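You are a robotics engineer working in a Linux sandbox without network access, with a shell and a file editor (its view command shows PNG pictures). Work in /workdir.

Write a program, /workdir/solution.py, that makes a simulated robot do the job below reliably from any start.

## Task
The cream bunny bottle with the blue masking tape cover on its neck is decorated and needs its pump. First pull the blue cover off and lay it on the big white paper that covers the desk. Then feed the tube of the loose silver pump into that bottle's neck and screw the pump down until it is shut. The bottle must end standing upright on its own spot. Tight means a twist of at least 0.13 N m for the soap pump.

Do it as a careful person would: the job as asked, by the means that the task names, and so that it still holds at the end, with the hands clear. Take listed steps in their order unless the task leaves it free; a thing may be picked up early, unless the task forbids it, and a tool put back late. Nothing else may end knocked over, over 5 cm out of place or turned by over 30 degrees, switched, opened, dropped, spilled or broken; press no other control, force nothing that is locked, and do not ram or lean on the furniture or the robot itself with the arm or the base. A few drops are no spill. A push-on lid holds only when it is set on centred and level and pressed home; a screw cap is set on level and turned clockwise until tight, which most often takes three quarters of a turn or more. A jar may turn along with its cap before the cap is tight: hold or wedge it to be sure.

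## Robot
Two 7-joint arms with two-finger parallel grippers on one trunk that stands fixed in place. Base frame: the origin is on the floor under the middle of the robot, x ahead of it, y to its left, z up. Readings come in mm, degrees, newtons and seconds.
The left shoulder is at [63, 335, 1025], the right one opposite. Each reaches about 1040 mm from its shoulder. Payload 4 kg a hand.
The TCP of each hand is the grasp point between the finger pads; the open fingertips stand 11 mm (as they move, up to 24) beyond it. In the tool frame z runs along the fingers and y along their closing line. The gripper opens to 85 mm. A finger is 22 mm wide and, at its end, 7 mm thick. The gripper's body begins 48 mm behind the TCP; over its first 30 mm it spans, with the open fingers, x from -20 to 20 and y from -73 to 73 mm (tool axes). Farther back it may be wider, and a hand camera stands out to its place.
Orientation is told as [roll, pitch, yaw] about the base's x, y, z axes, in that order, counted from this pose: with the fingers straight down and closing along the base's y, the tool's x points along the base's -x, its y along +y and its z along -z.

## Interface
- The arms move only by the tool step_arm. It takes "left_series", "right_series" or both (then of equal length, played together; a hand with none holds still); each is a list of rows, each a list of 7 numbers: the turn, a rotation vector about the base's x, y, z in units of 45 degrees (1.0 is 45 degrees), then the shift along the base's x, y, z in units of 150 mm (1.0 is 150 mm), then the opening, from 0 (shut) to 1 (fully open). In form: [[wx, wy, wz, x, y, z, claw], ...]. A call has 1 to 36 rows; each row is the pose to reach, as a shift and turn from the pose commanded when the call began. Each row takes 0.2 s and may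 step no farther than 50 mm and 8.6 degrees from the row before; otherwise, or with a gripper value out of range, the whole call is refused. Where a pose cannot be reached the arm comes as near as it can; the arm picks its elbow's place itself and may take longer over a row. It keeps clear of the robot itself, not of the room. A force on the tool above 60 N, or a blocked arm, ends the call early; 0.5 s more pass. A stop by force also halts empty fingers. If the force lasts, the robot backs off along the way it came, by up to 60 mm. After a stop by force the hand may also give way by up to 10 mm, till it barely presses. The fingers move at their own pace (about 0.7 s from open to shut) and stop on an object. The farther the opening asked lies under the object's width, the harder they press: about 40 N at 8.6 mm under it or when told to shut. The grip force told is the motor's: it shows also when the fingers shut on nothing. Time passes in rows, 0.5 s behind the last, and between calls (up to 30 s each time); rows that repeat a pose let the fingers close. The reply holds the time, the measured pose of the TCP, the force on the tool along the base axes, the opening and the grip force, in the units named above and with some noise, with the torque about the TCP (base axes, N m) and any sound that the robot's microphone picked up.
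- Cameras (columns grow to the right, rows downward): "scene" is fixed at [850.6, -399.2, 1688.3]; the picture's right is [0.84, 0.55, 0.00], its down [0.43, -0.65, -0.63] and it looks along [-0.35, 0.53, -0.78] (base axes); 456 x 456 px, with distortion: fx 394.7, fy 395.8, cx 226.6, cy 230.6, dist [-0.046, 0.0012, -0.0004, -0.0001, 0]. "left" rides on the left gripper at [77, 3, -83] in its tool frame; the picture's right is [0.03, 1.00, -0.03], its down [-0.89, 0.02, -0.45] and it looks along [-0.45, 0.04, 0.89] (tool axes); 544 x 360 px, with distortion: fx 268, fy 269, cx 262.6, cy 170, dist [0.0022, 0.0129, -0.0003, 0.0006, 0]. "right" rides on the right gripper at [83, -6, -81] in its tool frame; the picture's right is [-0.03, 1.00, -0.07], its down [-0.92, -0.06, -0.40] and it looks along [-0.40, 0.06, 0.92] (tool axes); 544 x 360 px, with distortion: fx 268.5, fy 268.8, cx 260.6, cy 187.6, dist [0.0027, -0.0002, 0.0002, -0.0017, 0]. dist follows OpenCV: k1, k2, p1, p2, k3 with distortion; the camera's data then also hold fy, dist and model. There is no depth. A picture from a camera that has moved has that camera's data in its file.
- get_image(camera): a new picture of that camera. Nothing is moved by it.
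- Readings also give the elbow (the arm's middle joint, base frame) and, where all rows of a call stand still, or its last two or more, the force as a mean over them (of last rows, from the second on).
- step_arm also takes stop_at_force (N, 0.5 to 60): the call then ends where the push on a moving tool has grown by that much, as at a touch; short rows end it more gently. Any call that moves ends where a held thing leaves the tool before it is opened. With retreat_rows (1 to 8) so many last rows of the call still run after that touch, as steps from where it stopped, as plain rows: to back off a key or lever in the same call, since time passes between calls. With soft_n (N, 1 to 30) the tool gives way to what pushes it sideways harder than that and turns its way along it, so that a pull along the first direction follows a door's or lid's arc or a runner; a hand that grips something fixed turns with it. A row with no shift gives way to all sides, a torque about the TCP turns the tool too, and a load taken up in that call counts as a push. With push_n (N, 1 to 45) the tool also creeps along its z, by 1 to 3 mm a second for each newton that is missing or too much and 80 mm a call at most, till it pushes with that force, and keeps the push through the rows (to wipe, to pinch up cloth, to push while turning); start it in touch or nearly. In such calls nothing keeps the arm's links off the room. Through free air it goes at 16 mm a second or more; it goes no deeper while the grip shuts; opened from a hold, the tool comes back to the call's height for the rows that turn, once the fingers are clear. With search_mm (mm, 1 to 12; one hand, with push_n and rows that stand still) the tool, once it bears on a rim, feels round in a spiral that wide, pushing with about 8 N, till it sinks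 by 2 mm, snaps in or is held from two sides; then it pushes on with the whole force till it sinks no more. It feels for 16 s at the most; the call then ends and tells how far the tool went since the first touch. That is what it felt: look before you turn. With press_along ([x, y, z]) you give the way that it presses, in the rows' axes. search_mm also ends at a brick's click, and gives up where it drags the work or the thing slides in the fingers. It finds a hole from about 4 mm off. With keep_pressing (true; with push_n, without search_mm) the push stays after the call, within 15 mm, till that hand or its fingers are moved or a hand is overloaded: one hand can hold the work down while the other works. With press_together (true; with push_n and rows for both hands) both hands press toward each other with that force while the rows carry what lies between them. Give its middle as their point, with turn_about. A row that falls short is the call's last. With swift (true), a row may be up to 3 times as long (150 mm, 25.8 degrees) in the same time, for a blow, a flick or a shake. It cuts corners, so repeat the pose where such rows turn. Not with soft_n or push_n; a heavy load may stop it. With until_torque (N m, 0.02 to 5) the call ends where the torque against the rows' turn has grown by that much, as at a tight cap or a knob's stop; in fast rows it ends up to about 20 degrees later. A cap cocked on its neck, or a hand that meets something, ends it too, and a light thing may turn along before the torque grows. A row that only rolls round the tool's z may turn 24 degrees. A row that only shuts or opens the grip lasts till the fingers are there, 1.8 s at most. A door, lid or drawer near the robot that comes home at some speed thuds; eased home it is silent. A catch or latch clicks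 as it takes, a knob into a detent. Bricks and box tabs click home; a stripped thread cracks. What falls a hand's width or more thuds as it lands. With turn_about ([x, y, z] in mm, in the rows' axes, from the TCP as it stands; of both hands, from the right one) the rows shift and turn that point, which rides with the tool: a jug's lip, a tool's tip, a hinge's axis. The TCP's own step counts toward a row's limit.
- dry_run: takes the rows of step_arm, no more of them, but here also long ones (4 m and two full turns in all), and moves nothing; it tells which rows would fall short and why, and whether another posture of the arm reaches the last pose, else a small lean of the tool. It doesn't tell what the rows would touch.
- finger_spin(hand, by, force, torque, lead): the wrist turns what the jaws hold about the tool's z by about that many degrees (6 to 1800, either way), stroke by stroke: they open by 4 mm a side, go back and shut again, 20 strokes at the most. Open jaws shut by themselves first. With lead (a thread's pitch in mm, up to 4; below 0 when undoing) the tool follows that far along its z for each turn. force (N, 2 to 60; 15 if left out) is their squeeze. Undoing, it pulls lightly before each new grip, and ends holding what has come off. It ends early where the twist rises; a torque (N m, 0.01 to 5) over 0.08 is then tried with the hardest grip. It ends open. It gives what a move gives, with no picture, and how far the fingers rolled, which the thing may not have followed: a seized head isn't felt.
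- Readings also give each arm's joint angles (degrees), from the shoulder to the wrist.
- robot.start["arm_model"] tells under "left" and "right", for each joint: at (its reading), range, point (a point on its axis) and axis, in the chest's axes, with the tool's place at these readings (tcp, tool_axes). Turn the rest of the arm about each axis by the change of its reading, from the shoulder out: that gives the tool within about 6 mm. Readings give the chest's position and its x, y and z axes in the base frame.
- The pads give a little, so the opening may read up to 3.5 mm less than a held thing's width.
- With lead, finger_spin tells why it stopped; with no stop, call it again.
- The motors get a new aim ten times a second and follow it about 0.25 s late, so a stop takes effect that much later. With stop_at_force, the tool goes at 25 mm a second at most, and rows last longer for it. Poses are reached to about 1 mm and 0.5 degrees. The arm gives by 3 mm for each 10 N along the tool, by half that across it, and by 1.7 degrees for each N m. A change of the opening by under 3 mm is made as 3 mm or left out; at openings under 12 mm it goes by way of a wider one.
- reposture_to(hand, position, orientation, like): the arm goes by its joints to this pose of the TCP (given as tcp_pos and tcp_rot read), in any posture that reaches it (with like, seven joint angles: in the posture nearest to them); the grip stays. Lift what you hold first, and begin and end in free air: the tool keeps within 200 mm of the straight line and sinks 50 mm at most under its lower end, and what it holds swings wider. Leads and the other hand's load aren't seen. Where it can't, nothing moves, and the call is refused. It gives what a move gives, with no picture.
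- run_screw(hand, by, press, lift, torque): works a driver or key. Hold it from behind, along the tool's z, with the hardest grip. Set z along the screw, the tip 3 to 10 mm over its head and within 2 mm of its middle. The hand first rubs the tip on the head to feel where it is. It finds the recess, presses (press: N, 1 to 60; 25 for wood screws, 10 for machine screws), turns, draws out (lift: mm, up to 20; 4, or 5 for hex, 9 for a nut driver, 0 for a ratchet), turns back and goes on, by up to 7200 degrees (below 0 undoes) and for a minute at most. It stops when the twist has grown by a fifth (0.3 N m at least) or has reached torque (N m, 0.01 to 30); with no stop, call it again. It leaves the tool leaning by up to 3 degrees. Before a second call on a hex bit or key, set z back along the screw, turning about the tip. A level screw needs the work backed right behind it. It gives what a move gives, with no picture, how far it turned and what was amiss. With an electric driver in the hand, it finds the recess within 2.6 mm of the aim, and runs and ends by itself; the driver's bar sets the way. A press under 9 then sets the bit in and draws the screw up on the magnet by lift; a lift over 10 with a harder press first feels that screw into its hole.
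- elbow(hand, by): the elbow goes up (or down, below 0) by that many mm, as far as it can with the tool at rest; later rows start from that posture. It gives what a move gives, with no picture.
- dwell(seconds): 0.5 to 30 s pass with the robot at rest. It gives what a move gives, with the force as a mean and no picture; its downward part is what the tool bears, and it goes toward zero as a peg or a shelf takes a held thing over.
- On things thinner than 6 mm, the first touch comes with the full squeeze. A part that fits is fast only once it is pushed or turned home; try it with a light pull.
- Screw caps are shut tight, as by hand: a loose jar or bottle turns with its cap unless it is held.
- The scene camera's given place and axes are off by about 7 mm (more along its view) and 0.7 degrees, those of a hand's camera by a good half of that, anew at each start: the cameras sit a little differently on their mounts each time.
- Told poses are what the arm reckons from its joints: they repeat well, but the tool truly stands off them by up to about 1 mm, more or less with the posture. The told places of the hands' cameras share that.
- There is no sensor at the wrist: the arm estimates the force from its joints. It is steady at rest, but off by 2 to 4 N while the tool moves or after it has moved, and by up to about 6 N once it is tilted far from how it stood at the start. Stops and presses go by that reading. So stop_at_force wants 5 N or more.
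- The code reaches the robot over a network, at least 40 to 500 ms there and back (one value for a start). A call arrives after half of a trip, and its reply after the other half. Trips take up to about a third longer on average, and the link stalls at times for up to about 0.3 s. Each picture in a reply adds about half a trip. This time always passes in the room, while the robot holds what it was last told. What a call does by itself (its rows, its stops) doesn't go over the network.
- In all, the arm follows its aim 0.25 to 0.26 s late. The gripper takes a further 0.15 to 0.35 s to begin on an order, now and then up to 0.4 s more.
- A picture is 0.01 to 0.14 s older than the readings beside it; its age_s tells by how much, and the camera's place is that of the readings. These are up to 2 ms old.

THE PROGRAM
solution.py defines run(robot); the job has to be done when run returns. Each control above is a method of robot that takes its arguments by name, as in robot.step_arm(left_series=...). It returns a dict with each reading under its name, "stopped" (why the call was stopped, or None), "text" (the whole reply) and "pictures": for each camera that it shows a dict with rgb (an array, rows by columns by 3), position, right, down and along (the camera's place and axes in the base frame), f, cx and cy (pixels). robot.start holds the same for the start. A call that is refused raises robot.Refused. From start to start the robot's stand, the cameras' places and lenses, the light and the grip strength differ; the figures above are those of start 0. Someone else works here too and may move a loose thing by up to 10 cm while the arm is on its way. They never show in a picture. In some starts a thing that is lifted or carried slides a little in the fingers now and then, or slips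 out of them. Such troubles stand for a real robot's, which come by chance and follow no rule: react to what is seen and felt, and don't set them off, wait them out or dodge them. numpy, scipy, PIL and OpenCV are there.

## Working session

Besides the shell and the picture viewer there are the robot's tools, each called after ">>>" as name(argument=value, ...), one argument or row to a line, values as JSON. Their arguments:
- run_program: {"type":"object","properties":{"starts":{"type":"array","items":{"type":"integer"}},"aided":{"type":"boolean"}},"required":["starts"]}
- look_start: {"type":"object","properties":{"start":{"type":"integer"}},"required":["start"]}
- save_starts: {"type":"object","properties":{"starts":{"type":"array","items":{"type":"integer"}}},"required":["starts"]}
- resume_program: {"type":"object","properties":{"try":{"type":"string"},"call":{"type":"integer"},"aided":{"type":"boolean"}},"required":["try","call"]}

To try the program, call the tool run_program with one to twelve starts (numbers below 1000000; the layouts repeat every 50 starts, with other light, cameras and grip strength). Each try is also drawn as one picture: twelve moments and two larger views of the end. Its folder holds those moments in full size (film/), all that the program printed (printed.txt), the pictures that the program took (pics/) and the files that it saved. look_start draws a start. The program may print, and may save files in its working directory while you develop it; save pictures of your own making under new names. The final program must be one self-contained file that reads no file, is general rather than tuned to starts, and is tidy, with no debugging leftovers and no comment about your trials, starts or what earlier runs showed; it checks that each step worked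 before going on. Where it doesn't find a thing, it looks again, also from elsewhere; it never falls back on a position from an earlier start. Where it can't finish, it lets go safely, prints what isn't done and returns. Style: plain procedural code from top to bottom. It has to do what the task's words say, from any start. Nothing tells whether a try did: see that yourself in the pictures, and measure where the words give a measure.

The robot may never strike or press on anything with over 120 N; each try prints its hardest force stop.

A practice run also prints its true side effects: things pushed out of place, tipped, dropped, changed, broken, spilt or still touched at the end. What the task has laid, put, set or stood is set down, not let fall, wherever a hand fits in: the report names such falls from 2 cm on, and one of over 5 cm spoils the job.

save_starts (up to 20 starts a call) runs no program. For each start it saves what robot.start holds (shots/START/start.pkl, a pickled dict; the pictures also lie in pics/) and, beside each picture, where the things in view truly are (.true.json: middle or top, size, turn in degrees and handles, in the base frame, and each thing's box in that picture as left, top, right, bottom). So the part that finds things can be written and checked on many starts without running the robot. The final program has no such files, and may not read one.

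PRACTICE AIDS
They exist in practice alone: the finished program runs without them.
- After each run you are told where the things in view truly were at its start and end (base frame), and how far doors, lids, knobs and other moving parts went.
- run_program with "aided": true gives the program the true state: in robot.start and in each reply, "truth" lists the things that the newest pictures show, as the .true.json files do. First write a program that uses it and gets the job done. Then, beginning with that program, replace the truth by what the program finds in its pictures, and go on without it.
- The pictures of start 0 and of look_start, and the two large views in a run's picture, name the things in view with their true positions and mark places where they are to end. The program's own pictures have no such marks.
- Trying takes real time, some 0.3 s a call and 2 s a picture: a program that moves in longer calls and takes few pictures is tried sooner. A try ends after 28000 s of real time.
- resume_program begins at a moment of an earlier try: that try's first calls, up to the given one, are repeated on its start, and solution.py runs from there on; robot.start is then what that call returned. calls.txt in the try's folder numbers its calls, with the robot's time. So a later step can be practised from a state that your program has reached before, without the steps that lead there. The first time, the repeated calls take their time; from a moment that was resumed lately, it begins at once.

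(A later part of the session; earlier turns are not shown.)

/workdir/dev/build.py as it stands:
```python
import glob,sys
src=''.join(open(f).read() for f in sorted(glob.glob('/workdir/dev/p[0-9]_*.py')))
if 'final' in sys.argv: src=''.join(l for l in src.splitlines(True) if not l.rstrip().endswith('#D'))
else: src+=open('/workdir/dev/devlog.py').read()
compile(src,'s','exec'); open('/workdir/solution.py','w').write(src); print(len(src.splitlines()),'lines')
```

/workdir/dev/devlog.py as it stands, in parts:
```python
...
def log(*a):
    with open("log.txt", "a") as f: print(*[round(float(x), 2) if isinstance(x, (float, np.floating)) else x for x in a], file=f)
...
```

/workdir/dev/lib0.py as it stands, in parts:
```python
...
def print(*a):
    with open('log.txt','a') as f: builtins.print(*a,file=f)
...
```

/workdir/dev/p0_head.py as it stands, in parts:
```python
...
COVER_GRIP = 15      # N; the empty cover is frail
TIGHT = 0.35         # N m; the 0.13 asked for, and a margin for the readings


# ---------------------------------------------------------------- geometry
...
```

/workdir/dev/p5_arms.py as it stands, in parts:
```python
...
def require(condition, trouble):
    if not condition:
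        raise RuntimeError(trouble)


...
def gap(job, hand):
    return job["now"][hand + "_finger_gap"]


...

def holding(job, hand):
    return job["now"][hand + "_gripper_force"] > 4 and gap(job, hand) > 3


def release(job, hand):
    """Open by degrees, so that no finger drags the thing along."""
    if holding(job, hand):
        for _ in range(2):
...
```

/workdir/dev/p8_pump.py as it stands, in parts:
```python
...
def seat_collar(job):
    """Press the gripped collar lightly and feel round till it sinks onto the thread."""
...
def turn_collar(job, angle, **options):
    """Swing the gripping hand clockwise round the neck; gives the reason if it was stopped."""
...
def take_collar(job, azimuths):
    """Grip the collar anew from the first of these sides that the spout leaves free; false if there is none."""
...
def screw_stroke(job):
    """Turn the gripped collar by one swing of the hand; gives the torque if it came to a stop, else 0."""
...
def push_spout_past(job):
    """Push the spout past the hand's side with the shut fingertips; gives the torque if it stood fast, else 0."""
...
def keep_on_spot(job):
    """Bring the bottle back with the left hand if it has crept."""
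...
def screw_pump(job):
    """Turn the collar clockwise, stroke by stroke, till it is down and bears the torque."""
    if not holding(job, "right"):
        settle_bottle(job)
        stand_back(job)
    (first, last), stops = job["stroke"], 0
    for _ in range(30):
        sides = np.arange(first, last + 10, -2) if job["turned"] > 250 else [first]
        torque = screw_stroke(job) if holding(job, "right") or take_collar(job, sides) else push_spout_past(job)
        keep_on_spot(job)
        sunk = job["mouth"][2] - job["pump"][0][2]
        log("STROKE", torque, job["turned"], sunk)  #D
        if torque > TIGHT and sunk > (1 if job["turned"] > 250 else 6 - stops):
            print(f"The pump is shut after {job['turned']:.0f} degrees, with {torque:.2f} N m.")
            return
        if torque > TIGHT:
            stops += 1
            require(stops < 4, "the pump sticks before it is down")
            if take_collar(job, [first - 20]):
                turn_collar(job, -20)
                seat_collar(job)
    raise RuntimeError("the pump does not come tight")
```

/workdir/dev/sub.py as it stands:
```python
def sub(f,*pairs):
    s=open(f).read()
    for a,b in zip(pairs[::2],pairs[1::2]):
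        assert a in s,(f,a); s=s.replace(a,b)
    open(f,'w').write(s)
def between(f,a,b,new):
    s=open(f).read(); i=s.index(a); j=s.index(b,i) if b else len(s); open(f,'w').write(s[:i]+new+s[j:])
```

```bash
cd /workdir && cat dev/p6_plan.py dev/devlog.py dev/show.py dev/faults.py; ls runs | tail -30
```

```text
# ---------------------------------------------------------------- looking round and finding room

# Balls (x, y, z, radius) in the tool frame that fill a hand, its camera and the wrist.
HAND_BALLS = np.array(
    [(x, side * y, z, radius) for side in (-1, 1)
     for x, y, z, radius in ((0, 36, -10, 13), (0, 48, -45, 20), (0, 45, -75, 22), (0, 25, -310, 50),
                             (-38, 20, -104, 18), (-38, 20, -122, 18), (62, 20, -168, 28))]
    + [(0, 0, -z, 47) for z in range(105, 340, 30)] + [(88, 0, -102, 30)], float)
# Balls (share of the way from the wrist to the elbow, radius) that fill the forearm.
FOREARM_BALLS = np.array([(0.15, 55), (0.3, 55), (0.5, 55), (0.75, 55)])


def first_look(job):
    """Raise the hands and turn their cameras about till the blue cover is seen; gives its rough place."""
    height = job["chest"][2] + 215
    glide(job, {hand: (raised(job, hand, *pose(job, hand), height), pose(job, hand)[1]) for hand in HANDS})
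    glide(job, {hand: (np.array([450, side * 200, height]), attitude(0, 75, False)) for hand, side in SIDES})
    views = [look(job, hand) for hand in HANDS]
    for ahead, aside, azimuth in ((560, 280, 0), (620, 170, 0), (560, 280, -35), (560, 280, 35)):
        for hand, side in SIDES:
            swing_over(job, hand, np.array([ahead, side * aside, height]), attitude(azimuth - 18 * side, 38), height)
        views += [look(job, camera) for camera in HANDS + ("scene",)]
        cover = find_cover(views, needed=3, slack=3)
        if cover is not None:
            return cover, views
    raise RuntimeError("no bottle with a blue cover is to be seen")


def look_round(job, centre, sides=SIDES):
    """Views from the hands as they circle high above a point."""
    views = []
    for back, aside, up, azimuth, pitch in ((220, 140, 315, 30, 55), (380, 170, 350, 8, 32), (360, 450, 340, 40, 30),
                                            (230, 330, 320, 5, 55), (130, 450, 280, 60, 32), (80, 240, 260, 45, 45)):
        for hand, side in sides:
            if gap(job, hand) < 80:
                grip(job, hand, 85)
            place = centre + [-back, side * aside - 60, up]
            swing_over(job, hand, place, attitude(-side * azimuth, pitch), place[2])
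            views.append(look(job, hand))
    return views


def on_bottle(job, height):
    """The point of the bottle's axis at a height given for the standard size."""
    return job["foot"] + height * job["size"] * UP


def survey(job):
    """Look at the desk from many sides; find the bottle, the pump and the free room."""
    if "mounts" in job:
        views = look_round(job, on_bottle(job, COVER_MIDDLE)) + [look(job, "scene")]
    else:
        cover, views = first_look(job)
        views += look_round(job, cover)
        job["mounts"] = calibrate(views)
        views = [corrected(view, job["mounts"]) for view in views]
    cover = find_cover(views, needed=3)
    require(cover is not None, "the views of the blue cover do not agree")
    job["foot"] = np.array([cover[0], cover[1], find_desk_height(views, cover)])
    job["size"] = (cover[2] - job["foot"][2]) / COVER_MIDDLE
    job["desk"] = map_desk(views, job["foot"], job["size"])
    job["space"] = free_space(job)
    job["pump"] = job["pump home"] = find_lying_pump(views, job["size"], job["foot"] - [80, 80, 0], 320)[:2]
    dev_survey(job, views)  #D


def search(job, find, name):
    """Look round for a thing that has gone astray; the left hand leaves the bottle if it is in the way."""
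    for _ in range(2):
        sides = SIDES[1:] if holding(job, "left") else SIDES
        place = find(look_round(job, on_bottle(job, COVER_MIDDLE), sides) + [look(job, "scene")])
        log("search", name, None if place is None else place - job["foot"])  #D
        if holding(job, "left") and (place is None or place[1] > job["foot"][1] - 60):
            let_go(job, "left")
        if place is not None:
            return place
    raise RuntimeError(f"the {name} is nowhere to be seen")


def free_space(job):
    """Distances to the nearest standing thing, the bottle aside, on a grid above the desk."""
    desk = job["desk"]
    heights = np.where(np.linalg.norm(desk["places"] - job["foot"], axis=2) > 70, desk["heights"], 0)
    levels = np.arange(0, 360, desk["cell"])
    return desk["cell"] * ndimage.distance_transform_edt(np.maximum(levels, 35) > heights[..., None])


def arm_balls(job, hand, place, axes):
    """Middles of the balls that fill the hand and, with the elbow up, the forearm."""
    wrist = place - WRIST * axes[:, 2]
    back = job["chest"] + job["model"][hand]["point"][1] - wrist
    span = np.linalg.norm(back)
    along = min(FOREARM, (FOREARM ** 2 - UPPER_ARM ** 2 + span ** 2) / (2 * span))
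    forearm = along * back / span + np.sqrt(FOREARM ** 2 - along ** 2) * unit(UP - back * back[2] / span ** 2)
    return np.vstack([place + HAND_BALLS[:, :3] @ axes.T, wrist + FOREARM_BALLS[:, :1] * forearm])


def crowding(job, hand, poses, mind_bottle=False):
    """A cost that grows as the arm, in these poses, nears other things or the end of its reach."""
    balls = np.array([arm_balls(job, hand, *each) for each in poses])
    cells = (balls - job["desk"]["corner"]) / job["desk"]["cell"]
    clear = ndimage.map_coordinates(job["space"], np.moveaxis(cells, -1, 0), order=1, cval=200)
    if mind_bottle:
        offsets = balls - job["foot"]
        beside = np.linalg.norm(offsets[..., :2], axis=2) - 42 * job["size"]
        clear = np.minimum(clear, np.maximum(beside, offsets[..., 2] - NECK_TOP * job["size"]))
    lack = max(0, 30 - (clear - np.r_[HAND_BALLS[:, 3], FOREARM_BALLS[:, 1]]).min())
    return 0.1 * lack ** 2 + 30 * max(np.linalg.norm(overreach(job, hand, *each)) for each in poses)


def way_in(job, hand, place, axes, back):
    """Poses along the way down from free air and then along the fingers to a place."""
    hover = place - back * axes[:, 2]
    above = raised(job, hand, hover, axes, job["foot"][2] + FREE_AIR)
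    return [(spot, axes) for spot in (*np.linspace(above, hover, 5), *np.linspace(hover, place, 4))]




import sys, pickle, traceback, time
DEV = {"truth": {}, "views": [], "t0": time.time()}
np.set_printoptions(precision=2, suppress=True, linewidth=250)
def log(*a):
    with open("log.txt", "a") as f: print(*[round(float(x), 2) if isinstance(x, (float, np.floating)) else x for x in a], file=f)
def dev_truth(r):
    t = r.get("truth") or []
    if isinstance(t, dict): t = t.get("things", [])
    for x in t: DEV["truth"][x["name"]] = x
def dev_start(job): dev_truth(job["now"])
def dev_view(job, camera, reply, view):
    dev_truth(reply)
    log("  view", len(DEV["views"]), camera)
    DEV["views"].append(dict(view, rgb=cv2.imencode(".png", view["rgb"])[1], visible=cv2.imencode(".png", view["visible"])[1], truth=dict(DEV["truth"]), tool=pose(job, "right"), gap=gap(job, "right"), held=job.get("held"), where=traceback.extract_stack()[-3].name))
def dev_step(job, hands, like=None):
    r = job["now"]; dev_truth(r); T = DEV["truth"]
    for h in hands:
        p, R = pose(job, h)
        log("   ", h[0], r["t"], p - job.get("foot", 0), "az %.1f pt %.1f" % (bearing(R[:, 2]), -np.degrees(np.arcsin(R[2, 2]))), "F", r[h + "_force"], "M", r[h + "_wrist_torque"][2], "gap", r[h + "_finger_gap"], round(job["opening"][h], 1), r[h + "_gripper_force"], "q", np.round(r[h + "_joint angles"]).astype(int), "" if like is None else np.round(like).astype(int))
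    for l in r["text"].split("\n"):
        if l and not l.startswith(("t:", "left_", "right_", "chest", "right joints allow", "left joints allow")): log("      !", l[:300])
def dev_size():
    return DEV["truth"]["soap dispenser bottle"]["size"][2] / 145
def dev_pump(c, A):
    T = DEV["truth"]
    if "soap pump plunger" not in T or "soap pump" not in T: return ""
    a = -unit(T["soap pump plunger"]["axis"]); t = np.array(T["soap pump"]["centre"]) + 52.2 * dev_size() * a
    b = T["soap dispenser bottle"]
    return "| err %s axis err %s yaw %s tilt %s h %.1f pl %s btilt %s byaw %s" % (c - t, np.degrees(A[:, 2] - a), T["soap pump"]["yaw"], T["soap pump"]["tilt"], (t[2] - b["foot_top_z"][0]) / dev_size(), T["soap pump plunger"]["now"], b["tilt"], b["yaw"])
def dev_mouth(m):
    b = DEV["truth"].get("soap dispenser bottle")
    return "" if not b else "| err %s tilt %s" % (m - [*b["centre"][:2], b["centre"][2] + b["size"][2] / 2], b["tilt"])
def dev_survey(job, views):
    log("survey", job["foot"], job["size"], job["pump"][0] - job["foot"], dev_mouth(job["foot"] + 145 * job["size"] * UP), dev_pump(*job["pump"]), time.time() - DEV["t0"])
def dev_twist(job):
    out = []
    for _ in range(3):
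        job["now"] = job["robot"].dwell(seconds=0.5); out.append([twist(job, h) for h in HANDS])
    log("    twist L,R", np.array(out).T.ravel(), job["now"]["left_force"], job["now"]["right_force"])
def dev_crash():
    print(traceback.format_exc()[-600:])
def dev_end(job):
    log("end", job["now"]["t"], time.time() - DEV["t0"])
    pickle.dump({"views": DEV["views"], "job": {k: v for k, v in job.items() if k not in ("robot", "space", "now")}}, open("dev.pkl", "wb"))
def load_job(robot, d):
    job = pickle.load(open('/workdir/runs/%s/dev.pkl' % d, 'rb'))['job']
    job.update(robot=robot, now=robot.dwell(seconds=0.5)); job["space"] = free_space(job)
    job["opening"] = {h: 0 if job["now"][h + "_gripper_force"] > 5 else gap(job, h) for h in HANDS}
    return job
def dev_pull(job, lead, bottom):
    T = DEV["truth"]; c = T.get("masking tape cover"); b = T.get("soap dispenser bottle")
    if c and b: log("pull", job["now"]["t"], "lead", lead, "hand", pose(job, "right")[0][2] - bottom, "F", job["now"]["right_force"][2], job["now"]["left_force"][2], "grip", job["now"]["right_gripper_force"], "cover", c["centre"][2] - on_bottle(job, COVER_MIDDLE)[2], c["tilt"], "bottle", b["centre"][2] - b["size"][2] / 2 - job["foot"][2], b["tilt"])
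# show.py RUN PREFIX COUNT [SKIP]: log lines from the first one starting with PREFIX
import sys,re
L=[l for l in open('/workdir/runs/%s/log.txt'%sys.argv[1]).read().split('\n')]
i=[k for k,l in enumerate(L) if l.startswith(sys.argv[2])][int(sys.argv[4]) if len(sys.argv)>4 else 0]
for l in L[i:i+int(sys.argv[3])]:
    l=re.sub(r' q \[.*','',l).replace('np.float64',''); l=re.sub(r'(\.\d)\d(?=[ \]])',r'\1',l) if l.startswith('    ') else l
    print(re.sub(' +',' ',l)[:140])

# dev-only fault injection: checks the recovery code
import os
def pick_fault():
    for k in FAULTS:
        try: os.mkdir('/tmp/fault_%s' % k); return k.rstrip('0123456789')
        except FileExistsError: pass
def wrap(name, before=None, after=None, nth=1):
    f = globals()[name]; n = [0]
    def g(job, *a, **k):
        n[0] += 1; me = n[0]
        if before and me == nth: before(job)
        r = f(job, *a, **k)
        if after and me == nth: after(job)
        return r
    globals()[name] = g
def drop(job):
    log("TROUBLE injected drop at", pose(job, "right")[0] - job["foot"]); grip(job, "right", 60); grip(job, "right", 0)
run0 = run
def run(robot):
    k = pick_fault(); print("FAULT", k); log("TROUBLE fault", k)
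    if k == 'pumpmoved': wrap('pick_pump', before=lambda j: j.update(pump=(j["pump"][0] + [-40, 60, 0], turn(15 * UP) @ j["pump"][1])))
    if k == 'pumpnudged': wrap('pick_pump', before=lambda j: j.update(pump=(j["pump"][0] + 14 * j["pump"][1][:, 2] * [1, 1, 0], j["pump"][1])))
    if k == 'bottlemoved': wrap('hold_bottle', before=lambda j: j.update(foot=j["foot"] + [40, -50, 0]))
    if k == 'covertop': wrap('pull_cover', after=lambda j: (nudge(j, "right", np.array([-10, -25., 0])), drop(j)))
    if k == 'coverspot': wrap('set_down', before=drop)
    if k == 'pumplow': wrap('feed_tube', before=drop)
    if k == 'pumphigh': wrap('feed_tube', before=lambda j: (nudge(j, "right", 150 * UP), drop(j)))
    if k == 'pumpturned': wrap('feed_tube', before=lambda j: (move(j, "right", pose(j, "right")[0] + [-90, -20, -30], turn(170 * UP) @ pose(j, "right")[1]), drop(j)))
    if k == 'pumpover': wrap('measure_held_pump', before=drop, nth=2)
    if k == 'pumpbeside': wrap('measure_held_pump', before=lambda j: (nudge(j, "right", np.array([-60, -80., 0])), drop(j)), nth=1)
    if k == 'pumpin': wrap('measure_held_pump', before=drop, nth=3)
    if k == 'creep': wrap('keep_on_spot', before=lambda j: (nudge(j, "left", 9 * level(j["left azimuth"]), pace=2), settle_bottle(j), measure_standing_pump(j)), nth=3)
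    if k == 'high':
        f = bottle_grasp; globals()['bottle_grasp'] = lambda j, s: (lambda p, a: (p + 2 * UP, a))(*f(j, s))
    if k == 'mouthlow': wrap('screw_stroke', before=lambda j: j.update(mouth=j["mouth"] - 2.5 * UP, turned=0), nth=4)
    if k == 'late': wrap('seat_collar', before=lambda j: (nudge(j, "right", 4 * UP), turn_collar(j, min(50, j["stroke"][0] - j["stroke"][1] - 3)), nudge(j, "right", -10 * UP, pace=1.5, stop_at_force=7)))
    if k == 'deep':
        def deep(j):
            nudge(j, "right", 4 * UP); turn_collar(j, j["stroke"][0] - j["stroke"][1] - 3); nudge(j, "right", -10 * UP, pace=1.5, stop_at_force=7)
            f = take_collar; globals()['take_collar'] = lambda job, az: f(job, az[:1])
        wrap('seat_collar', before=deep)
    if k == 'cocked':
        f = screw_stroke; n = [0]
        def g(job):
            n[0] += 1; t = f(job); return 0.6 if n[0] == 2 else t
        globals()['screw_stroke'] = g
    run0(robot)
037_start138
038_start139
038_start140
038_start141
038_start142
038_start143
038_start144
038_start145
038_start146
038_start147
038_start148
038_start149
038_start150
039_start152
039_start153
039_start154
039_start155
039_start156
039_start157
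039_start158
039_start159
039_start161
039_start162
039_start163
039_start164
040_start142
040_start144
040_start146
040_start154
041_start146
```

```bash
cd /workdir && sed -n 60,110p runs/038_start146/calls.txt | cut -c1-220; cat runs/038_start146/printed.txt; for s in 037_start138 038_start142 039_start154; do echo == $s; cat runs/$s/printed.txt; done
```

```text
60 135.3 s step_arm
61 136.9 s step_arm
62 138.5 s step_arm
63 139.8 s step_arm
64 141.2 s step_arm
65 142.5 s step_arm
66 144.1 s step_arm
67 145.3 s step_arm
68 147.1 s step_arm
69 148.3 s step_arm
70 150.0 s step_arm
71 151.2 s step_arm
72 152.8 s step_arm
73 154.0 s step_arm
74 155.4 s step_arm
75 156.7 s step_arm
76 158.3 s step_arm
77 159.5 s step_arm
78 160.9 s step_arm
79 162.3 s step_arm
80 163.8 s step_arm
81 165.2 s step_arm
82 166.6 s step_arm
83 168.2 s step_arm
84 169.8 s step_arm
85 171.1 s step_arm
86 172.5 s step_arm
87 174.1 s step_arm
88 174.9 s step_arm
89 176.8 s step_arm
90 178.3 s step_arm
91 181.0 s reposture_to
92 183.0 s step_arm
93 183.1 s get_image
94 185.5 s step_arm
95 187.2 s step_arm
96 188.4 s step_arm
97 190.1 s step_arm
98 192.5 s reposture_to
99 192.6 s get_image
100 195.2 s reposture_to
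101 197.9 s reposture_to
102 198.0 s get_image
103 201.8 s reposture_to
104 204.5 s reposture_to
105 208.5 s reposture_to
106 208.6 s get_image
107 212.1 s reposture_to
108 215.0 s reposture_to
109 215.1 s get_image
110 218.3 s reposture_to
Trying again, as the cover did not come off in the fingers
Trying again, as the cover is not on the neck
The pump is shut after 362 degrees, with 0.93 N m.
Done.
== 037_start138
Trying again, as the cover did not come off in the fingers
The pump is shut after 361 degrees, with 1.03 N m.
Done.
== 038_start142
Trying again, as the cover did not come off in the fingers
The pump is shut after 362 degrees, with 0.69 N m.
Done.
== 039_start154
Trying again, as the cover did not come off in the fingers
The pump is shut after 363 degrees, with 1.53 N m.
Done.
```

```bash
cd /workdir && for s in 142 146 154 144; do echo == $s; grep -E "^(pull|TROUBLE|cover )" runs/040_start$s/log.txt | cut -c1-150 | head -30; done
```

```text
== 142
cover seen right [0.56 0.23 0.  ]
cover seen right [0.56 0.26 0.  ]
cover seen right [1.16 1.96 0.  ]
cover seen right [1.03 1.76 0.  ]
cover seen right [1.   1.77 0.  ]
cover seen right [1.01 1.5  0.  ]
cover (np.float64(-12.267579951522848), np.float64(35.0), 45)
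cover seen right [ 0.91 -0.08  0.  ]
pull 160.6 lead 5.15 hand 1.2 F -8.2 -1.7 grip 14.4 cover 0.47 0 bottle 1.5 0
pull 161.6 lead 5.15 hand 3.4 F -9.9 -1.0 grip 14.6 cover 3.47 0 bottle 2.5 0
pull 163.0 lead 5.15 hand 5.4 F -10.5 -0.1 grip 14.8 cover 5.47 0 bottle 3.5 0
pull 164.1 lead 5.15 hand 6.6 F -11.1 0.7 grip 14.8 cover 6.47 0 bottle 4.5 0
pull 165.1 lead 5.15 hand 7.3 F -11.4 1.1 grip 15.0 cover 7.47 0 bottle 4.5 0
pull 166.0 lead 5.15 hand 7.7 F -11.2 0.7 grip 14.8 cover 7.47 0 bottle 4.5 0
pull 167.0 lead 5.15 hand 8.7 F -10.9 0.4 grip 14.4 cover 8.47 0 bottle 4.5 0
pull 168.0 lead 5.15 hand 9.8 F -11.7 0.6 grip 14.9 cover 9.47 0 bottle 4.5 0
pull 168.9 lead 5.15 hand 10.1 F -11.6 0.6 grip 14.2 cover 9.47 0 bottle 4.5 0
pull 170.0 lead 5.15 hand 10.9 F -10.9 0.9 grip 14.3 cover 10.47 0 bottle 4.5 0
pull 171.0 lead 5.15 hand 12.0 F -9.5 0.3 grip 14.4 cover 11.47 0 bottle 4.5 0
pull 172.1 lead 5.15 hand 13.0 F -9.6 1.3 grip 14.3 cover 12.47 0 bottle 4.5 0
pull 173.1 lead 5.15 hand 13.4 F -10.2 1.5 grip 14.9 cover 13.47 0 bottle 4.5 0
pull 174.0 lead 5.15 hand 14.4 F -9.7 1.2 grip 14.2 cover 13.47 0 bottle 4.5 0
pull 175.0 lead 5.15 hand 15.2 F -10.0 1.4 grip 14.7 cover 14.47 0 bottle 5.5 0
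pull 176.0 lead 5.15 hand 15.5 F -9.7 0.9 grip 14.1 cover 15.47 0 bottle 4.5 0
pull 177.0 lead 5.15 hand 16.8 F -10.9 2.0 grip 15.1 cover 16.47 0 bottle 5.5 0
pull 177.9 lead 5.15 hand 17.7 F -11.1 2.0 grip 14.5 cover 17.47 0 bottle 5.5 0
pull 178.9 lead 5.15 hand 18.5 F -11.1 2.2 grip 14.7 cover 18.47 0 bottle 5.5 0
pull 179.9 lead 5.15 hand 19.1 F -12.4 2.5 grip 14.3 cover 18.47 0 bottle 5.5 0
pull 180.8 lead 5.15 hand 19.8 F -12.1 2.0 grip 15.1 cover 19.47 0 bottle 5.5 0
pull 181.8 lead 5.15 hand 20.7 F -11.6 2.1 grip 15.0 cover 20.47 0 bottle 5.5 0
== 146
cover seen right [0.  0.1 0. ]
cover seen right [0.21 0.26 0.  ]
cover seen right [0.82 3.07 0.  ]
cover seen right [0.66 3.   0.  ]
cover seen right [0.52 2.86 0.  ]
cover seen right [0.45 1.71 0.  ]
cover (np.float64(-12.267579951522848), np.float64(35.0), 45)
cover seen right [ 0.31 -1.56  0.  ]
pull 164.2 lead 5.15 hand 4.2 F -0.3 -0.1 grip 16.6 cover 3.75 1 bottle 0.19 1
pull 165.4 lead 5.15 hand 8.9 F 0.1 0.2 grip 16.5 cover 8.75 1 bottle 0.19 1
pull 167.4 lead 5.15 hand 13.7 F 0.0 0.1 grip 20.2 cover 11.75 5 bottle 0.19 1
pull 168.8 lead 5.15 hand 18.7 F 1.3 -0.4 grip 20.1 cover 16.75 5 bottle 0.19 1
pull 170.2 lead 5.15 hand 23.7 F 2.2 -0.4 grip 20.0 cover 21.75 5 bottle 0.19 1
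pull 171.6 lead 5.15 hand 29.2 F 1.0 -0.7 grip 19.3 cover 26.75 5 bottle 0.19 1
pull 173.0 lead 5.15 hand 34.2 F 1.4 -0.4 grip 19.9 cover 31.75 5 bottle 0.19 1
pull 174.4 lead 5.15 hand 39.5 F 1.0 -0.5 grip 20.1 cover 36.75 5 bottle 0.19 1
cover seen right [-0.23 -1.19  0.  ]
cover seen right [0.44 0.1  0.  ]
== 154
cover seen right [0.1  0.22 0.  ]
cover seen right [0.29 0.33 0.  ]
cover seen right [0.66 1.45 0.  ]
cover seen right [0.43 1.4  0.  ]
cover seen right [0.45 1.43 0.  ]
cover seen right [2.11 0.76 0.  ]
cover (np.float64(-11.967579951522847), np.float64(34.0), 45)
cover seen right [1.64 0.24 0.  ]
pull 159.2 lead 5.15 hand 1.8 F -9.0 1.5 grip 15.9 cover 1.19 0 bottle 1.24 0
pull 160.3 lead 5.15 hand 4.3 F -9.2 2.4 grip 15.3 cover 3.19 0 bottle 3.24 0
pull 161.3 lead 5.15 hand 6.1 F -11.6 3.1 grip 15.5 cover 5.19 0 bottle 4.24 0
pull 162.3 lead 5.15 hand 6.1 F -10.3 2.7 grip 15.6 cover 5.19 0 bottle 3.24 0
pull 163.1 lead 5.3 hand 7.3 F -10.6 2.8 grip 16.0 cover 6.19 0 bottle 4.24 0
pull 163.9 lead 5.3 hand 7.8 F -11.0 2.9 grip 15.7 cover 7.19 0 bottle 4.24 0
pull 164.8 lead 5.3 hand 8.2 F -10.9 2.8 grip 15.4 cover 8.19 0 bottle 4.24 0
pull 165.6 lead 5.3 hand 8.4 F -10.8 2.7 grip 16.1 cover 8.19 0 bottle 4.24 0
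pull 166.4 lead 5.3 hand 8.5 F -11.1 2.6 grip 15.7 cover 8.19 0 bottle 3.24 0
pull 167.2 lead 5.3 hand 9.5 F -11.3 2.8 grip 16.4 cover 9.19 0 bottle 4.24 0
pull 168.0 lead 5.3 hand 10.5 F -11.4 2.8 grip 15.5 cover 10.19 0 bottle 4.24 0
pull 168.9 lead 5.3 hand 11.0 F -11.3 2.8 grip 15.6 cover 10.19 0 bottle 4.24 0
pull 169.7 lead 5.3 hand 11.1 F -11.1 2.9 grip 16.0 cover 10.19 0 bottle 4.24 0
pull 170.5 lead 5.3 hand 11.4 F -11.1 2.6 grip 15.6 cover 11.19 0 bottle 4.24 0
pull 171.3 lead 5.3 hand 11.4 F -10.7 2.9 grip 16.1 cover 11.19 0 bottle 3.24 0
pull 172.2 lead 5.45 hand 12.6 F -10.7 3.0 grip 15.3 cover 12.19 0 bottle 4.24 0
pull 173.0 lead 5.45 hand 13.4 F -10.6 3.1 grip 16.1 cover 12.19 0 bottle 4.24 0
pull 173.8 lead 5.45 hand 13.9 F -10.6 3.1 grip 15.9 cover 13.19 0 bottle 4.24 0
pull 174.6 lead 5.45 hand 14.1 F -10.5 3.1 grip 15.5 cover 13.19 0 bottle 4.24 0
pull 175.5 lead 5.45 hand 13.9 F -10.1 3.1 grip 15.7 cover 13.19 0 bottle 3.24 0
pull 176.3 lead 5.6 hand 14.8 F -10.3 3.2 grip 16.2 cover 14.19 0 bottle 4.24 0
pull 177.1 lead 5.6 hand 15.5 F -10.5 3.3 grip 15.3 cover 15.19 0 bottle 4.24 0
== 144
cover seen right [0.37 0.4  0.  ]
cover seen right [0.57 0.54 0.  ]
cover seen right [0.84 1.81 0.  ]
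cover seen right [1.2  2.61 0.  ]
cover seen right [1.24 2.61 0.  ]
cover seen right [1.05 2.25 0.  ]
cover (np.float64(-11.79167028042855), np.float64(33.0), 45)
cover seen right [0.97 0.11 0.  ]
pull 183.6 lead 5.15 hand 1.7 F -3.4 1.5 grip 15.2 cover 0.68 0 bottle 0.42 0
pull 185.0 lead 5.15 hand 4.7 F -4.1 3.1 grip 14.7 cover 3.68 0 bottle 1.42 0
pull 186.3 lead 5.15 hand 7.4 F -5.0 3.6 grip 14.8 cover 5.68 0 bottle 3.42 0
pull 187.7 lead 5.15 hand 8.4 F -5.9 3.2 grip 15.0 cover 6.68 0 bottle 2.42 0
pull 188.9 lead 5.15 hand 10.2 F -6.4 3.1 grip 15.5 cover 8.68 0 bottle 3.42 0
pull 190.2 lead 5.15 hand 11.1 F -5.7 2.9 grip 14.7 cover 9.68 0 bottle 3.42 0
pull 191.4 lead 5.15 hand 12.4 F -5.5 3.5 grip 15.2 cover 10.68 0 bottle 2.42 0
pull 192.5 lead 5.15 hand 14.3 F -6.6 3.5 grip 14.9 cover 12.68 0 bottle 3.42 0
pull 193.9 lead 5.15 hand 15.0 F -7.1 2.7 grip 14.8 cover 13.68 0 bottle 2.42 0
pull 195.1 lead 5.15 hand 17.3 F -8.2 3.3 grip 15.1 cover 15.68 0 bottle 3.42 1
pull 196.4 lead 5.15 hand 17.9 F -8.6 4.4 grip 15.3 cover 16.68 0 bottle 3.42 1
pull 197.6 lead 5.15 hand 19.3 F -8.3 4.5 grip 15.3 cover 17.68 0 bottle 3.42 0
pull 198.7 lead 5.15 hand 25.0 F -0.1 1.4 grip 14.8 cover 23.68 0 bottle -1.58 0
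pull 200.5 lead 5.15 hand 30.1 F 0.5 1.0 grip 14.9 cover 28.68 0 bottle -1.58 0
pull 202.2 lead 5.15 hand 35.1 F -0.6 1.3 grip 14.8 cover 33.68 0 bottle -1.58 0
pull 204.0 lead 5.15 hand 40.4 F -0.9 0.9 grip 14.9 cover 38.68 0 bottle -1.58 0
cover seen right [0.93 0.63 0.  ]
cover seen right [ 2.07 -0.22  0.  ]
```

>>> resume_program(
  try="038_start146",
  call=82,
  aided=true,
)

```text
start 146: the program ran to its end; ended at 168 s after 2 calls; force stops 0; side effects: dispenser is still touched; dispenser/tape is still touched; picture: runs/042_start146/film.png
truly, at the start (base frame, mm): soap dispenser bottle middle [774.0, 101.0, 887.0], turned -86.0 degrees; wood stain jar lid middle [512.0, -282.0, 931.0], turned 18.0 degrees; wood stain jar middle [512.0, -282.0, 871.0], turned 18.0 degrees; soap pump plunger middle [615.0, -114.0, 823.0], slid to -0.0 (shut 0.0, open 13.0); soap pump middle [711.0, -108.0, 823.0], turned -86.0 degrees
truly, at the end (base frame, mm): soap dispenser bottle middle [774.0, 100.0, 887.0], turned -86.0 degrees; masking tape cover middle [773.0, 99.0, 981.0], turned -87.0 degrees; flat paintbrush middle [690.0, 255.0, 811.0], turned 21.0 degrees; glue dish middle [922.0, 10.0, 818.0], turned 76.0 degrees; bunny cut-out middle [968.0, 208.0, 808.0], its own corners [[941.0, 188.0, 808.0], [964.0, 177.0, 808.0], [994.0, 226.0, 808.0], [959.0, 233.0, 808.0]], 100% lying open; yellow flower cut-out middle [989.0, 99.0, 808.0], its own corners [[969.0, 78.0, 808.0], [1011.0, 78.0, 808.0], [1014.0, 105.0, 808.0], [967.0, 120.0, 808.0]], 100% lying open; soap pump middle [711.0, -108.0, 823.0], turned -86.0 degrees; soap pump plunger middle [615.0, -114.0, 823.0], slid to -0.0 (shut 0.0, open 13.0); lilac flower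 cut-out middle [1049.0, 76.0, 808.0], its own corners [[1025.0, 63.0, 808.0], [1063.0, 52.0, 808.0], [1072.0, 88.0, 808.0], [1034.0, 105.0, 808.0]], 100% lying open; pink flower cut-out middle [1017.0, 309.0, 808.0], its own corners [[989.0, 291.0, 808.0], [1025.0, 284.0, 808.0], [1031.0, 337.0, 808.0], [1016.0, 340.0, 808.0]], 100% lying open; acrylic block middle [1086.0, 185.0, 813.0], turned -45.0 degrees; wooden stir stick middle [891.0, -256.0, 809.0], turned 22.0 degrees; glue bottle middle [1124.0, 280.0, 855.0], turned -21.0 degrees; cotton swab middle [898.0, 490.0, 811.0], turned -100.0 degrees
truly, parts that move: soap pump plunger slides from 0 (shut) to 13 (open) mm: -0 at the start, -0 to -0 on the way, -0 at the end
166.6 [763.7, 92.8, 997.2] 34.0 0.0 [-0.6, -0.6, 0.5] None [] [([773.0, 99.0, 981.0], 0)]
[([773.0, 99.0, 981.0], 0)]
167.9 [763.7, 92.8, 997.2] 34.0 14.3 [-0.6, -0.6, 0.5] None [] [([773.0, 99.0, 981.0], 0)]
```

>>> resume_program(
  try="038_start146",
  call=84,
  aided=true,
)

```text
start 146: the program ran to its end; ended at 171 s after 2 calls; force stops 0; side effects: dispenser is still touched; dispenser/tape was dropped, not set down; picture: runs/043_start146/film.png
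truly, at the start (base frame, mm): soap dispenser bottle middle [774.0, 101.0, 887.0], turned -86.0 degrees; wood stain jar lid middle [512.0, -282.0, 931.0], turned 18.0 degrees; wood stain jar middle [512.0, -282.0, 871.0], turned 18.0 degrees; soap pump plunger middle [615.0, -114.0, 823.0], slid to -0.0 (shut 0.0, open 13.0); soap pump middle [711.0, -108.0, 823.0], turned -86.0 degrees
truly, at the end (base frame, mm): soap dispenser bottle middle [773.0, 100.0, 887.0], turned -86.0 degrees; masking tape cover middle [853.0, -19.0, 825.0], turned 175.0 degrees; flat paintbrush middle [690.0, 255.0, 811.0], turned 21.0 degrees; glue dish middle [922.0, 10.0, 818.0], turned 76.0 degrees; bunny cut-out middle [968.0, 208.0, 808.0], its own corners [[941.0, 188.0, 808.0], [964.0, 177.0, 808.0], [994.0, 226.0, 808.0], [959.0, 233.0, 808.0]], 100% lying open; yellow flower cut-out middle [989.0, 99.0, 808.0], its own corners [[969.0, 78.0, 808.0], [1011.0, 78.0, 808.0], [1014.0, 105.0, 808.0], [967.0, 120.0, 808.0]], 100% lying open; soap pump middle [711.0, -108.0, 823.0], turned -86.0 degrees; soap pump plunger middle [615.0, -114.0, 823.0], slid to -0.0 (shut 0.0, open 13.0); lilac flower cut-out middle [1049.0, 76.0, 808.0], its own corners [[1025.0, 63.0, 808.0], [1063.0, 52.0, 808.0], [1072.0, 88.0, 808.0], [1034.0, 105.0, 808.0]], 100% lying open; pink flower cut-out middle [1017.0, 309.0, 808.0], its own corners [[989.0, 291.0, 808.0], [1025.0, 284.0, 808.0], [1031.0, 337.0, 808.0], [1016.0, 340.0, 808.0]], 100% lying open; acrylic block middle [1086.0, 185.0, 813.0], turned -45.0 degrees; wooden stir stick middle [891.0, -256.0, 809.0], turned 22.0 degrees; glue bottle middle [1124.0, 280.0, 855.0], turned -21.0 degrees; cotton swab middle [898.0, 490.0, 811.0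], turned -100.0 degrees; wood stain jar lid middle [512.0, -282.0, 931.0], turned 18.0 degrees; wood stain jar middle [512.0, -282.0, 871.0], turned 18.0 degrees
truly, parts that move: soap pump plunger slides from 0 (shut) to 13 (open) mm: -0 at the start, -0 to -0 on the way, -0 at the end
169.8 [731.7, 71.2, 1036.0] 55.4 0.0 [-0.3, -0.5, 1.4] None ['heard: thud'] [([853.0, -19.0, 825.0], 90)]
[([853.0, -19.0, 825.0], 90)]
171.2 [732.0, 71.4, 1035.6] 55.4 0.0 [-0.1, -0.4, 1.4] None [] [([853.0, -19.0, 825.0], 90)]
```

```bash
cd /workdir && cat > dev/k15.py <<'E'
import glob,re
for f in sorted(glob.glob('runs/0[2-4]*/log.txt')):
    L=open(f).read().split('\n')
    for h in 'lr':
        S=[]
        for i,l in enumerate(L):
            m=re.match(r'    %s (\S+) \[(.*?)\].* gap (\S+) (\S+) (\S+) q'%h,l)
            if m: S.append((i,float(m[1]),float(m[3]),float(m[4]),float(m[5]),m[2]))
        for k in range(1,len(S)-1):
            a,b,c=S[k-1:k+2]
            if a[3]==b[3] and a[4]>6 and b[4]<0.6*a[4]:
                print(f[5:18],h,a[1:5],b[1:5],c[1:5],' '.join(b[5].split()),[x.strip()[:70] for x in L[b[0]+1:c[0]] if '!' in x or 'TROUBLE' in x])
E
python3 dev/k15.py | cut -c1-330
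```

```text
027_start92/l r (154.0, 33.5, 30.2, 15.9) (154.8, 30.4, 30.2, 3.0) (156.6, 55.2, 55.0, 0.0) -7.5 -8.17 192.47 ['TROUBLE the cover did not come off in the fingers']
028_start92/l r (151.1, 33.5, 30.5, 11.7) (152.6, 29.4, 30.5, 0.5) (154.6, 54.9, 55.0, 0.0) -7.28 -9.5 185.71 ['! stopped in row 4 (right hand): the held thing left the tool; the com', 'TROUBLE the cover did not come off in the fingers']
028_start92/l r (188.1, 33.5, 30.4, 13.5) (189.7, 29.4, 30.4, 0.0) (191.4, 55.5, 55.0, 0.1) -6.28 -9. 194.61 ['! stopped in row 4 (right hand): the held thing left the tool; the com', 'TROUBLE the cover did not come off in the fingers']
028_start99/l r (196.3, 29.1, 27.0, 13.1) (197.3, 26.4, 27.0, 0.0) (199.2, 55.2, 55.0, 0.0) -10.26 -9.69 182.81 ['! stopped in row 1 (right hand): the held thing left the tool; the com', 'TROUBLE the cover did not come off in the fingers']
029_start59/l r (186.3, 29.9, 26.0, 13.7) (187.6, 26.9, 26.0, 1.3) (189.5, 55.7, 55.0, 0.0) -6.26 -10.46 174.82 ['! stopped in row 1 (right hand): the held thing left the tool; the com', 'TROUBLE the cover did not come off in the fingers']
029_start82/l r (213.1, 34.4, 31.8, 17.4) (215.3, 33.1, 31.8, 10.3) (217.5, 33.7, 31.8, 10.9) -49.75 -89.43 209.57 []
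029_start92/l r (154.6, 33.5, 30.3, 15.0) (155.2, 29.1, 30.3, 0.0) (157.0, 55.2, 55.0, 0.0) -8.55 -5.67 191.19 ['! stopped in row 1 (right hand): the held thing left the tool; the com', 'TROUBLE the cover did not come off in the fingers']
029_start92/l r (189.7, 33.5, 30.0, 15.6) (191.2, 29.1, 30.0, 0.1) (193.0, 55.2, 55.0, 0.0) -6.95 -7.87 195.79 ['! stopped in row 3 (right hand): the held thing left the tool; the com', 'TROUBLE the cover did not come off in the fingers']
029_start94/l r (195.3, 29.6, 26.7, 13.1) (196.7, 27.2, 26.7, 1.5) (198.3, 55.1, 55.0, 0.0) -8.48 -8.23 165.64 ['! stopped in row 1 (right hand): the held thing left the tool; the com', 'TROUBLE the cover did not come off in the fingers']
032_start78/l r (184.1, 34.8, 32.1, 13.3) (186.3, 34.8, 32.1, 0.1) (188.5, 33.5, 32.1, 6.8) -26.47 -101.86 213.95 []
```

```bash
cd /workdir && for f in runs/03[2-6]*/log.txt runs/040*/log.txt; do echo -n "${f:5:13} "; grep -E "^STROKE" $f | awk '$2!=0{printf "(%s @%d s%.1f) ", $2,$3,$4}'; echo; done; grep -h "is shut" runs/034*/printed.txt runs/03[789]*/printed.txt | awk '{printf "%s:%s ", $6,$9}'
```

```text
032_start103/ 
032_start105/ (0.57 @361 s4.9) 
032_start107/ (1.26 @362 s6.1) 
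032_start109/ (0.23 @354 s5.5) (0.31 @361 s5.6) (1.09 @363 s5.9) 
032_start112/ (1.61 @361 s4.4) 
032_start113/ (-0.03 @332 s6.8) (0.95 @360 s6.8) 
032_start114/ (1.57 @364 s6.5) 
032_start78/l (1.0 @363 s4.8) 
032_start82/l (0.6 @45 s1.1) (0.13 @318 s5.0) (0.33 @337 s5.0) (1.63 @339 s4.8) 
032_start92/l (0.32 @354 s7.8) (0.57 @361 s7.3) 
032_start94/l (0.98 @362 s5.3) 
032_start98/l (-0.12 @354 s6.7) (0.78 @362 s6.5) 
033_start102/ (0.82 @309 s6.7) 
033_start103/ (0.74 @361 s6.2) 
033_start107/ (0.96 @361 s7.0) 
033_start109/ (0.81 @362 s5.2) 
033_start111/ (1.0 @361 s5.8) 
033_start112/ (1.14 @359 s5.5) 
033_start113/ (0.01 @54 s3.2) (0.73 @359 s6.8) 
033_start114/ (0.07 @359 s7.0) (1.56 @362 s6.1) 
033_start82/l (1.56 @362 s5.5) 
033_start92/l (0.52 @361 s6.7) 
033_start98/l (1.04 @360 s7.7) 
033_start99/l (0.49 @362 s6.8) 
035_start115/ (0.9 @362 s5.5) 
035_start118/ (0.58 @360 s8.0) 
035_start66/l (1.24 @362 s5.2) 
035_start83/l (1.38 @360 s5.8) 
035_start87/l (1.15 @363 s6.2) 
035_start90/l (0.44 @362 s7.6) 
036_start118/ 
040_start142/ (0.28 @355 s7.5) (0.92 @361 s7.8) 
040_start144/ (0.4 @359 s6.9) 
040_start146/ (0.18 @360 s6.1) (0.98 @361 s6.2) 
040_start154/ (0.18 @359 s6.8) (1.5 @362 s6.4) 
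363:0.94 363:0.66 361:1.06 364:0.88 361:1.35 363:1.40 362:1.16 361:1.15 361:0.88 363:1.37 361:1.25 362:1.16 361:1.17 361:2.09 362:1.56 361:0.85 361:1.88 361:1.39 361:1.08 361:0.62 362:1.38 360:2.12 360:1.42 361:1.03 361:1.32 365:0.96 362:1.15 362:0.69 361:0.84 284:0.35 356:0.45 362:0.93 362:0.81 362:1.32 362:0.78 363:1.62 361:1.03 363:1.44 363:1.53 363:1.09 360:1.03 362:0.47 364:1.11 361:0.75 361:1.34 362:0.74 360:1.43 365:1.42 
```

```bash
cd /workdir && grep -E "^(STROKE|turned|twists|standing|      !)" runs/040_start144/log.txt | tail -32 | cut -c1-210
```

```text
      ! the right tool went since the first touch: [-0.7, -0.4, -8.1]
      ! stopped in row 3 (right hand): it sank and bears again, or is held from two sides; the commanded pose is now the measured one
turned 17.7 -0.18 -0.58 [0.4, -0.4, 0.5] 93.2
turned 35.6 -0.2 -0.24 [1.2, 1.1, -0.8] 92.3
turned 53.17 0.01 -0.41 [0.5, -1.2, -0.3] 91.9
standing [ 0.17  1.1  -3.64] 0.6 0.93 1.77 | err [0.22 1.42 1.73] axis err [-0.26  0.48 -0.  ] yaw 25.0 tilt 0 h 141.5 pl -0.0 btilt 0 byaw -89.0
STROKE 0 54.94 3.64
standing [-0.28  1.21 -5.4 ] 0.59 0.88 4.46 | err [-0.23  1.52  0.97] axis err [ 0.03  0.7  -0.  ] yaw -93.0 tilt 0 h 140.5 pl -0.0 btilt 0 byaw -89.0
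STROKE 0 168.13 5.4
turned 186.56 0.08 -0.6 [1.2, -1.4, -0.6] 44.2
turned 204.34 -0.04 -0.4 [1.9, -2.4, 0.2] 44.2
turned 222.61 -0.03 -0.3 [0.9, -1.9, 0.6] 44.9
standing [-0.06  1.53 -5.74] 0.56 0.74 4.42 | err [-0.01  1.85  0.63] axis err [ 0.07  0.56 -0.  ] yaw -148.0 tilt 0 h 140.5 pl -0.0 btilt 0 byaw -89.0
STROKE 0 227.04 5.74
turned 245.14 -0.04 -0.26 [2.1, 1.3, 1.5] 46.9
turned 263.44 -0.01 -0.27 [1.4, 1.6, 0.2] 47.0
turned 281.33 -0.11 -0.19 [1.0, -0.6, 0.1] 46.5
standing [ 0.07  1.61 -6.6 ] 0.58 0.7 -1.68 | err [0.12 1.93 0.77] axis err [-0.15  0.64 -0.  ] yaw 158.0 tilt 0 h 139.4 pl -0.0 btilt 0 byaw -89.0
STROKE 0 279.65 6.6
turned 297.64 0.05 -0.55 [0.5, -0.7, 1.9] 46.9
turned 315.84 0.17 -0.26 [-0.1, -2.0, 0.5] 47.6
turned 333.42 -0.33 0.12 [2.9, -1.1, -1.0] 47.2
turned 337.14 0.05 0.23 [1.6, -1.3, -0.3] 47.5
standing [-0.22  1.52 -7.04] 0.6 0.83 -0.6 | err [-0.17  1.83  0.33] axis err [ 0.14  0.78 -0.01] yaw 100.0 tilt 0 h 139.4 pl -0.0 btilt 0 byaw -89.0
STROKE 0 336.53 7.04
turned 354.04 -0.35 -0.36 [1.9, -1.0, 0.7] 45.6
turned 358.04 -0.35 -0.01 [1.5, -1.1, 0.7] 45.2
twists [0.13 0.12 0.12 0.11]
twists [-0.28 -0.28 -0.28 -0.27]
standing [-0.29  1.37 -6.9 ] 0.58 0.86 0.97 | err [-0.24  1.68  1.47] axis err [-0.05  0.71 -0.  ] yaw 79.0 tilt 0 h 138.4 pl -0.0 btilt 0 byaw -89.0
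STROKE 0.4 359.01 6.9
standing [-0.59  1.23 -6.47] 0.6 0.86 0.67 | err [-0.53  1.54  1.9 ] axis err [-0.28  0.54 -0.  ] yaw 79.0 tilt 0 h 138.4 pl -0.0 btilt 0 byaw -89.0
```

```bash
cd /workdir && mkdir -p dev/bak037 && cp dev/p*.py dev/bak037/ && cat > /tmp/ed.py <<'E'
import sys; sys.path.insert(0,'/workdir/dev')
from sub import *
sub('dev/p0_head.py','''TIGHT = 0.35         # N m; the 0.13 asked for, and a margin for the readings
''','''TIGHT = 0.35         # N m; the 0.13 asked for, and a margin for the readings
SURELY_TIGHT = 0.8   # N m; a weaker stop counts only if the next stroke meets it again
''')
sub('dev/p5_arms.py','''def holding(job, hand):
    return''','''def holding(job, hand):
    """Whether the fingers press on something; slack fingers that have not closed in are read again."""
    for _ in range(3):
        if job["now"][hand + "_gripper_force"] <= 4 and gap(job, hand) > job["opening"][hand] + 1:
            job["now"] = job["robot"].dwell(seconds=0.5)
            log("reread", hand, job["now"][hand + "_gripper_force"], gap(job, hand), job["opening"][hand])  #D
    return''')
between('dev/p8_pump.py','    (first, last), stops = job["stroke"], 0','    raise RuntimeError("the pump does not come tight")','''    (first, last), stops, torque = job["stroke"], 0, 0
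    for _ in range(30):
        before, borne = job["turned"], torque
        sides = np.arange(first, last + 10, -2) if job["turned"] > 250 else [first]
        torque = screw_stroke(job) if holding(job, "right") or take_collar(job, sides) else push_spout_past(job)
        keep_on_spot(job)
        sunk = job["mouth"][2] - job["pump"][0][2]
        log("STROKE", torque, job["turned"], sunk)  #D
        if torque < SURELY_TIGHT and (min(torque, borne) < TIGHT or job["turned"] > before + 4):
            continue
        if sunk > (1 if job["turned"] > 250 else 6 - stops):
            print(f"The pump is shut after {job['turned']:.0f} degrees, with {torque:.2f} N m.")
            return
        stops += 1
        require(stops < 4, "the pump sticks before it is down")
        if take_collar(job, [first - 20]):
            turn_collar(job, -20)
            seat_collar(job)
''')
E
python3 /tmp/ed.py && python3 dev/build.py; grep -n "holding(" dev/p*.py | wc -l
```

```text
1480 lines
13
```

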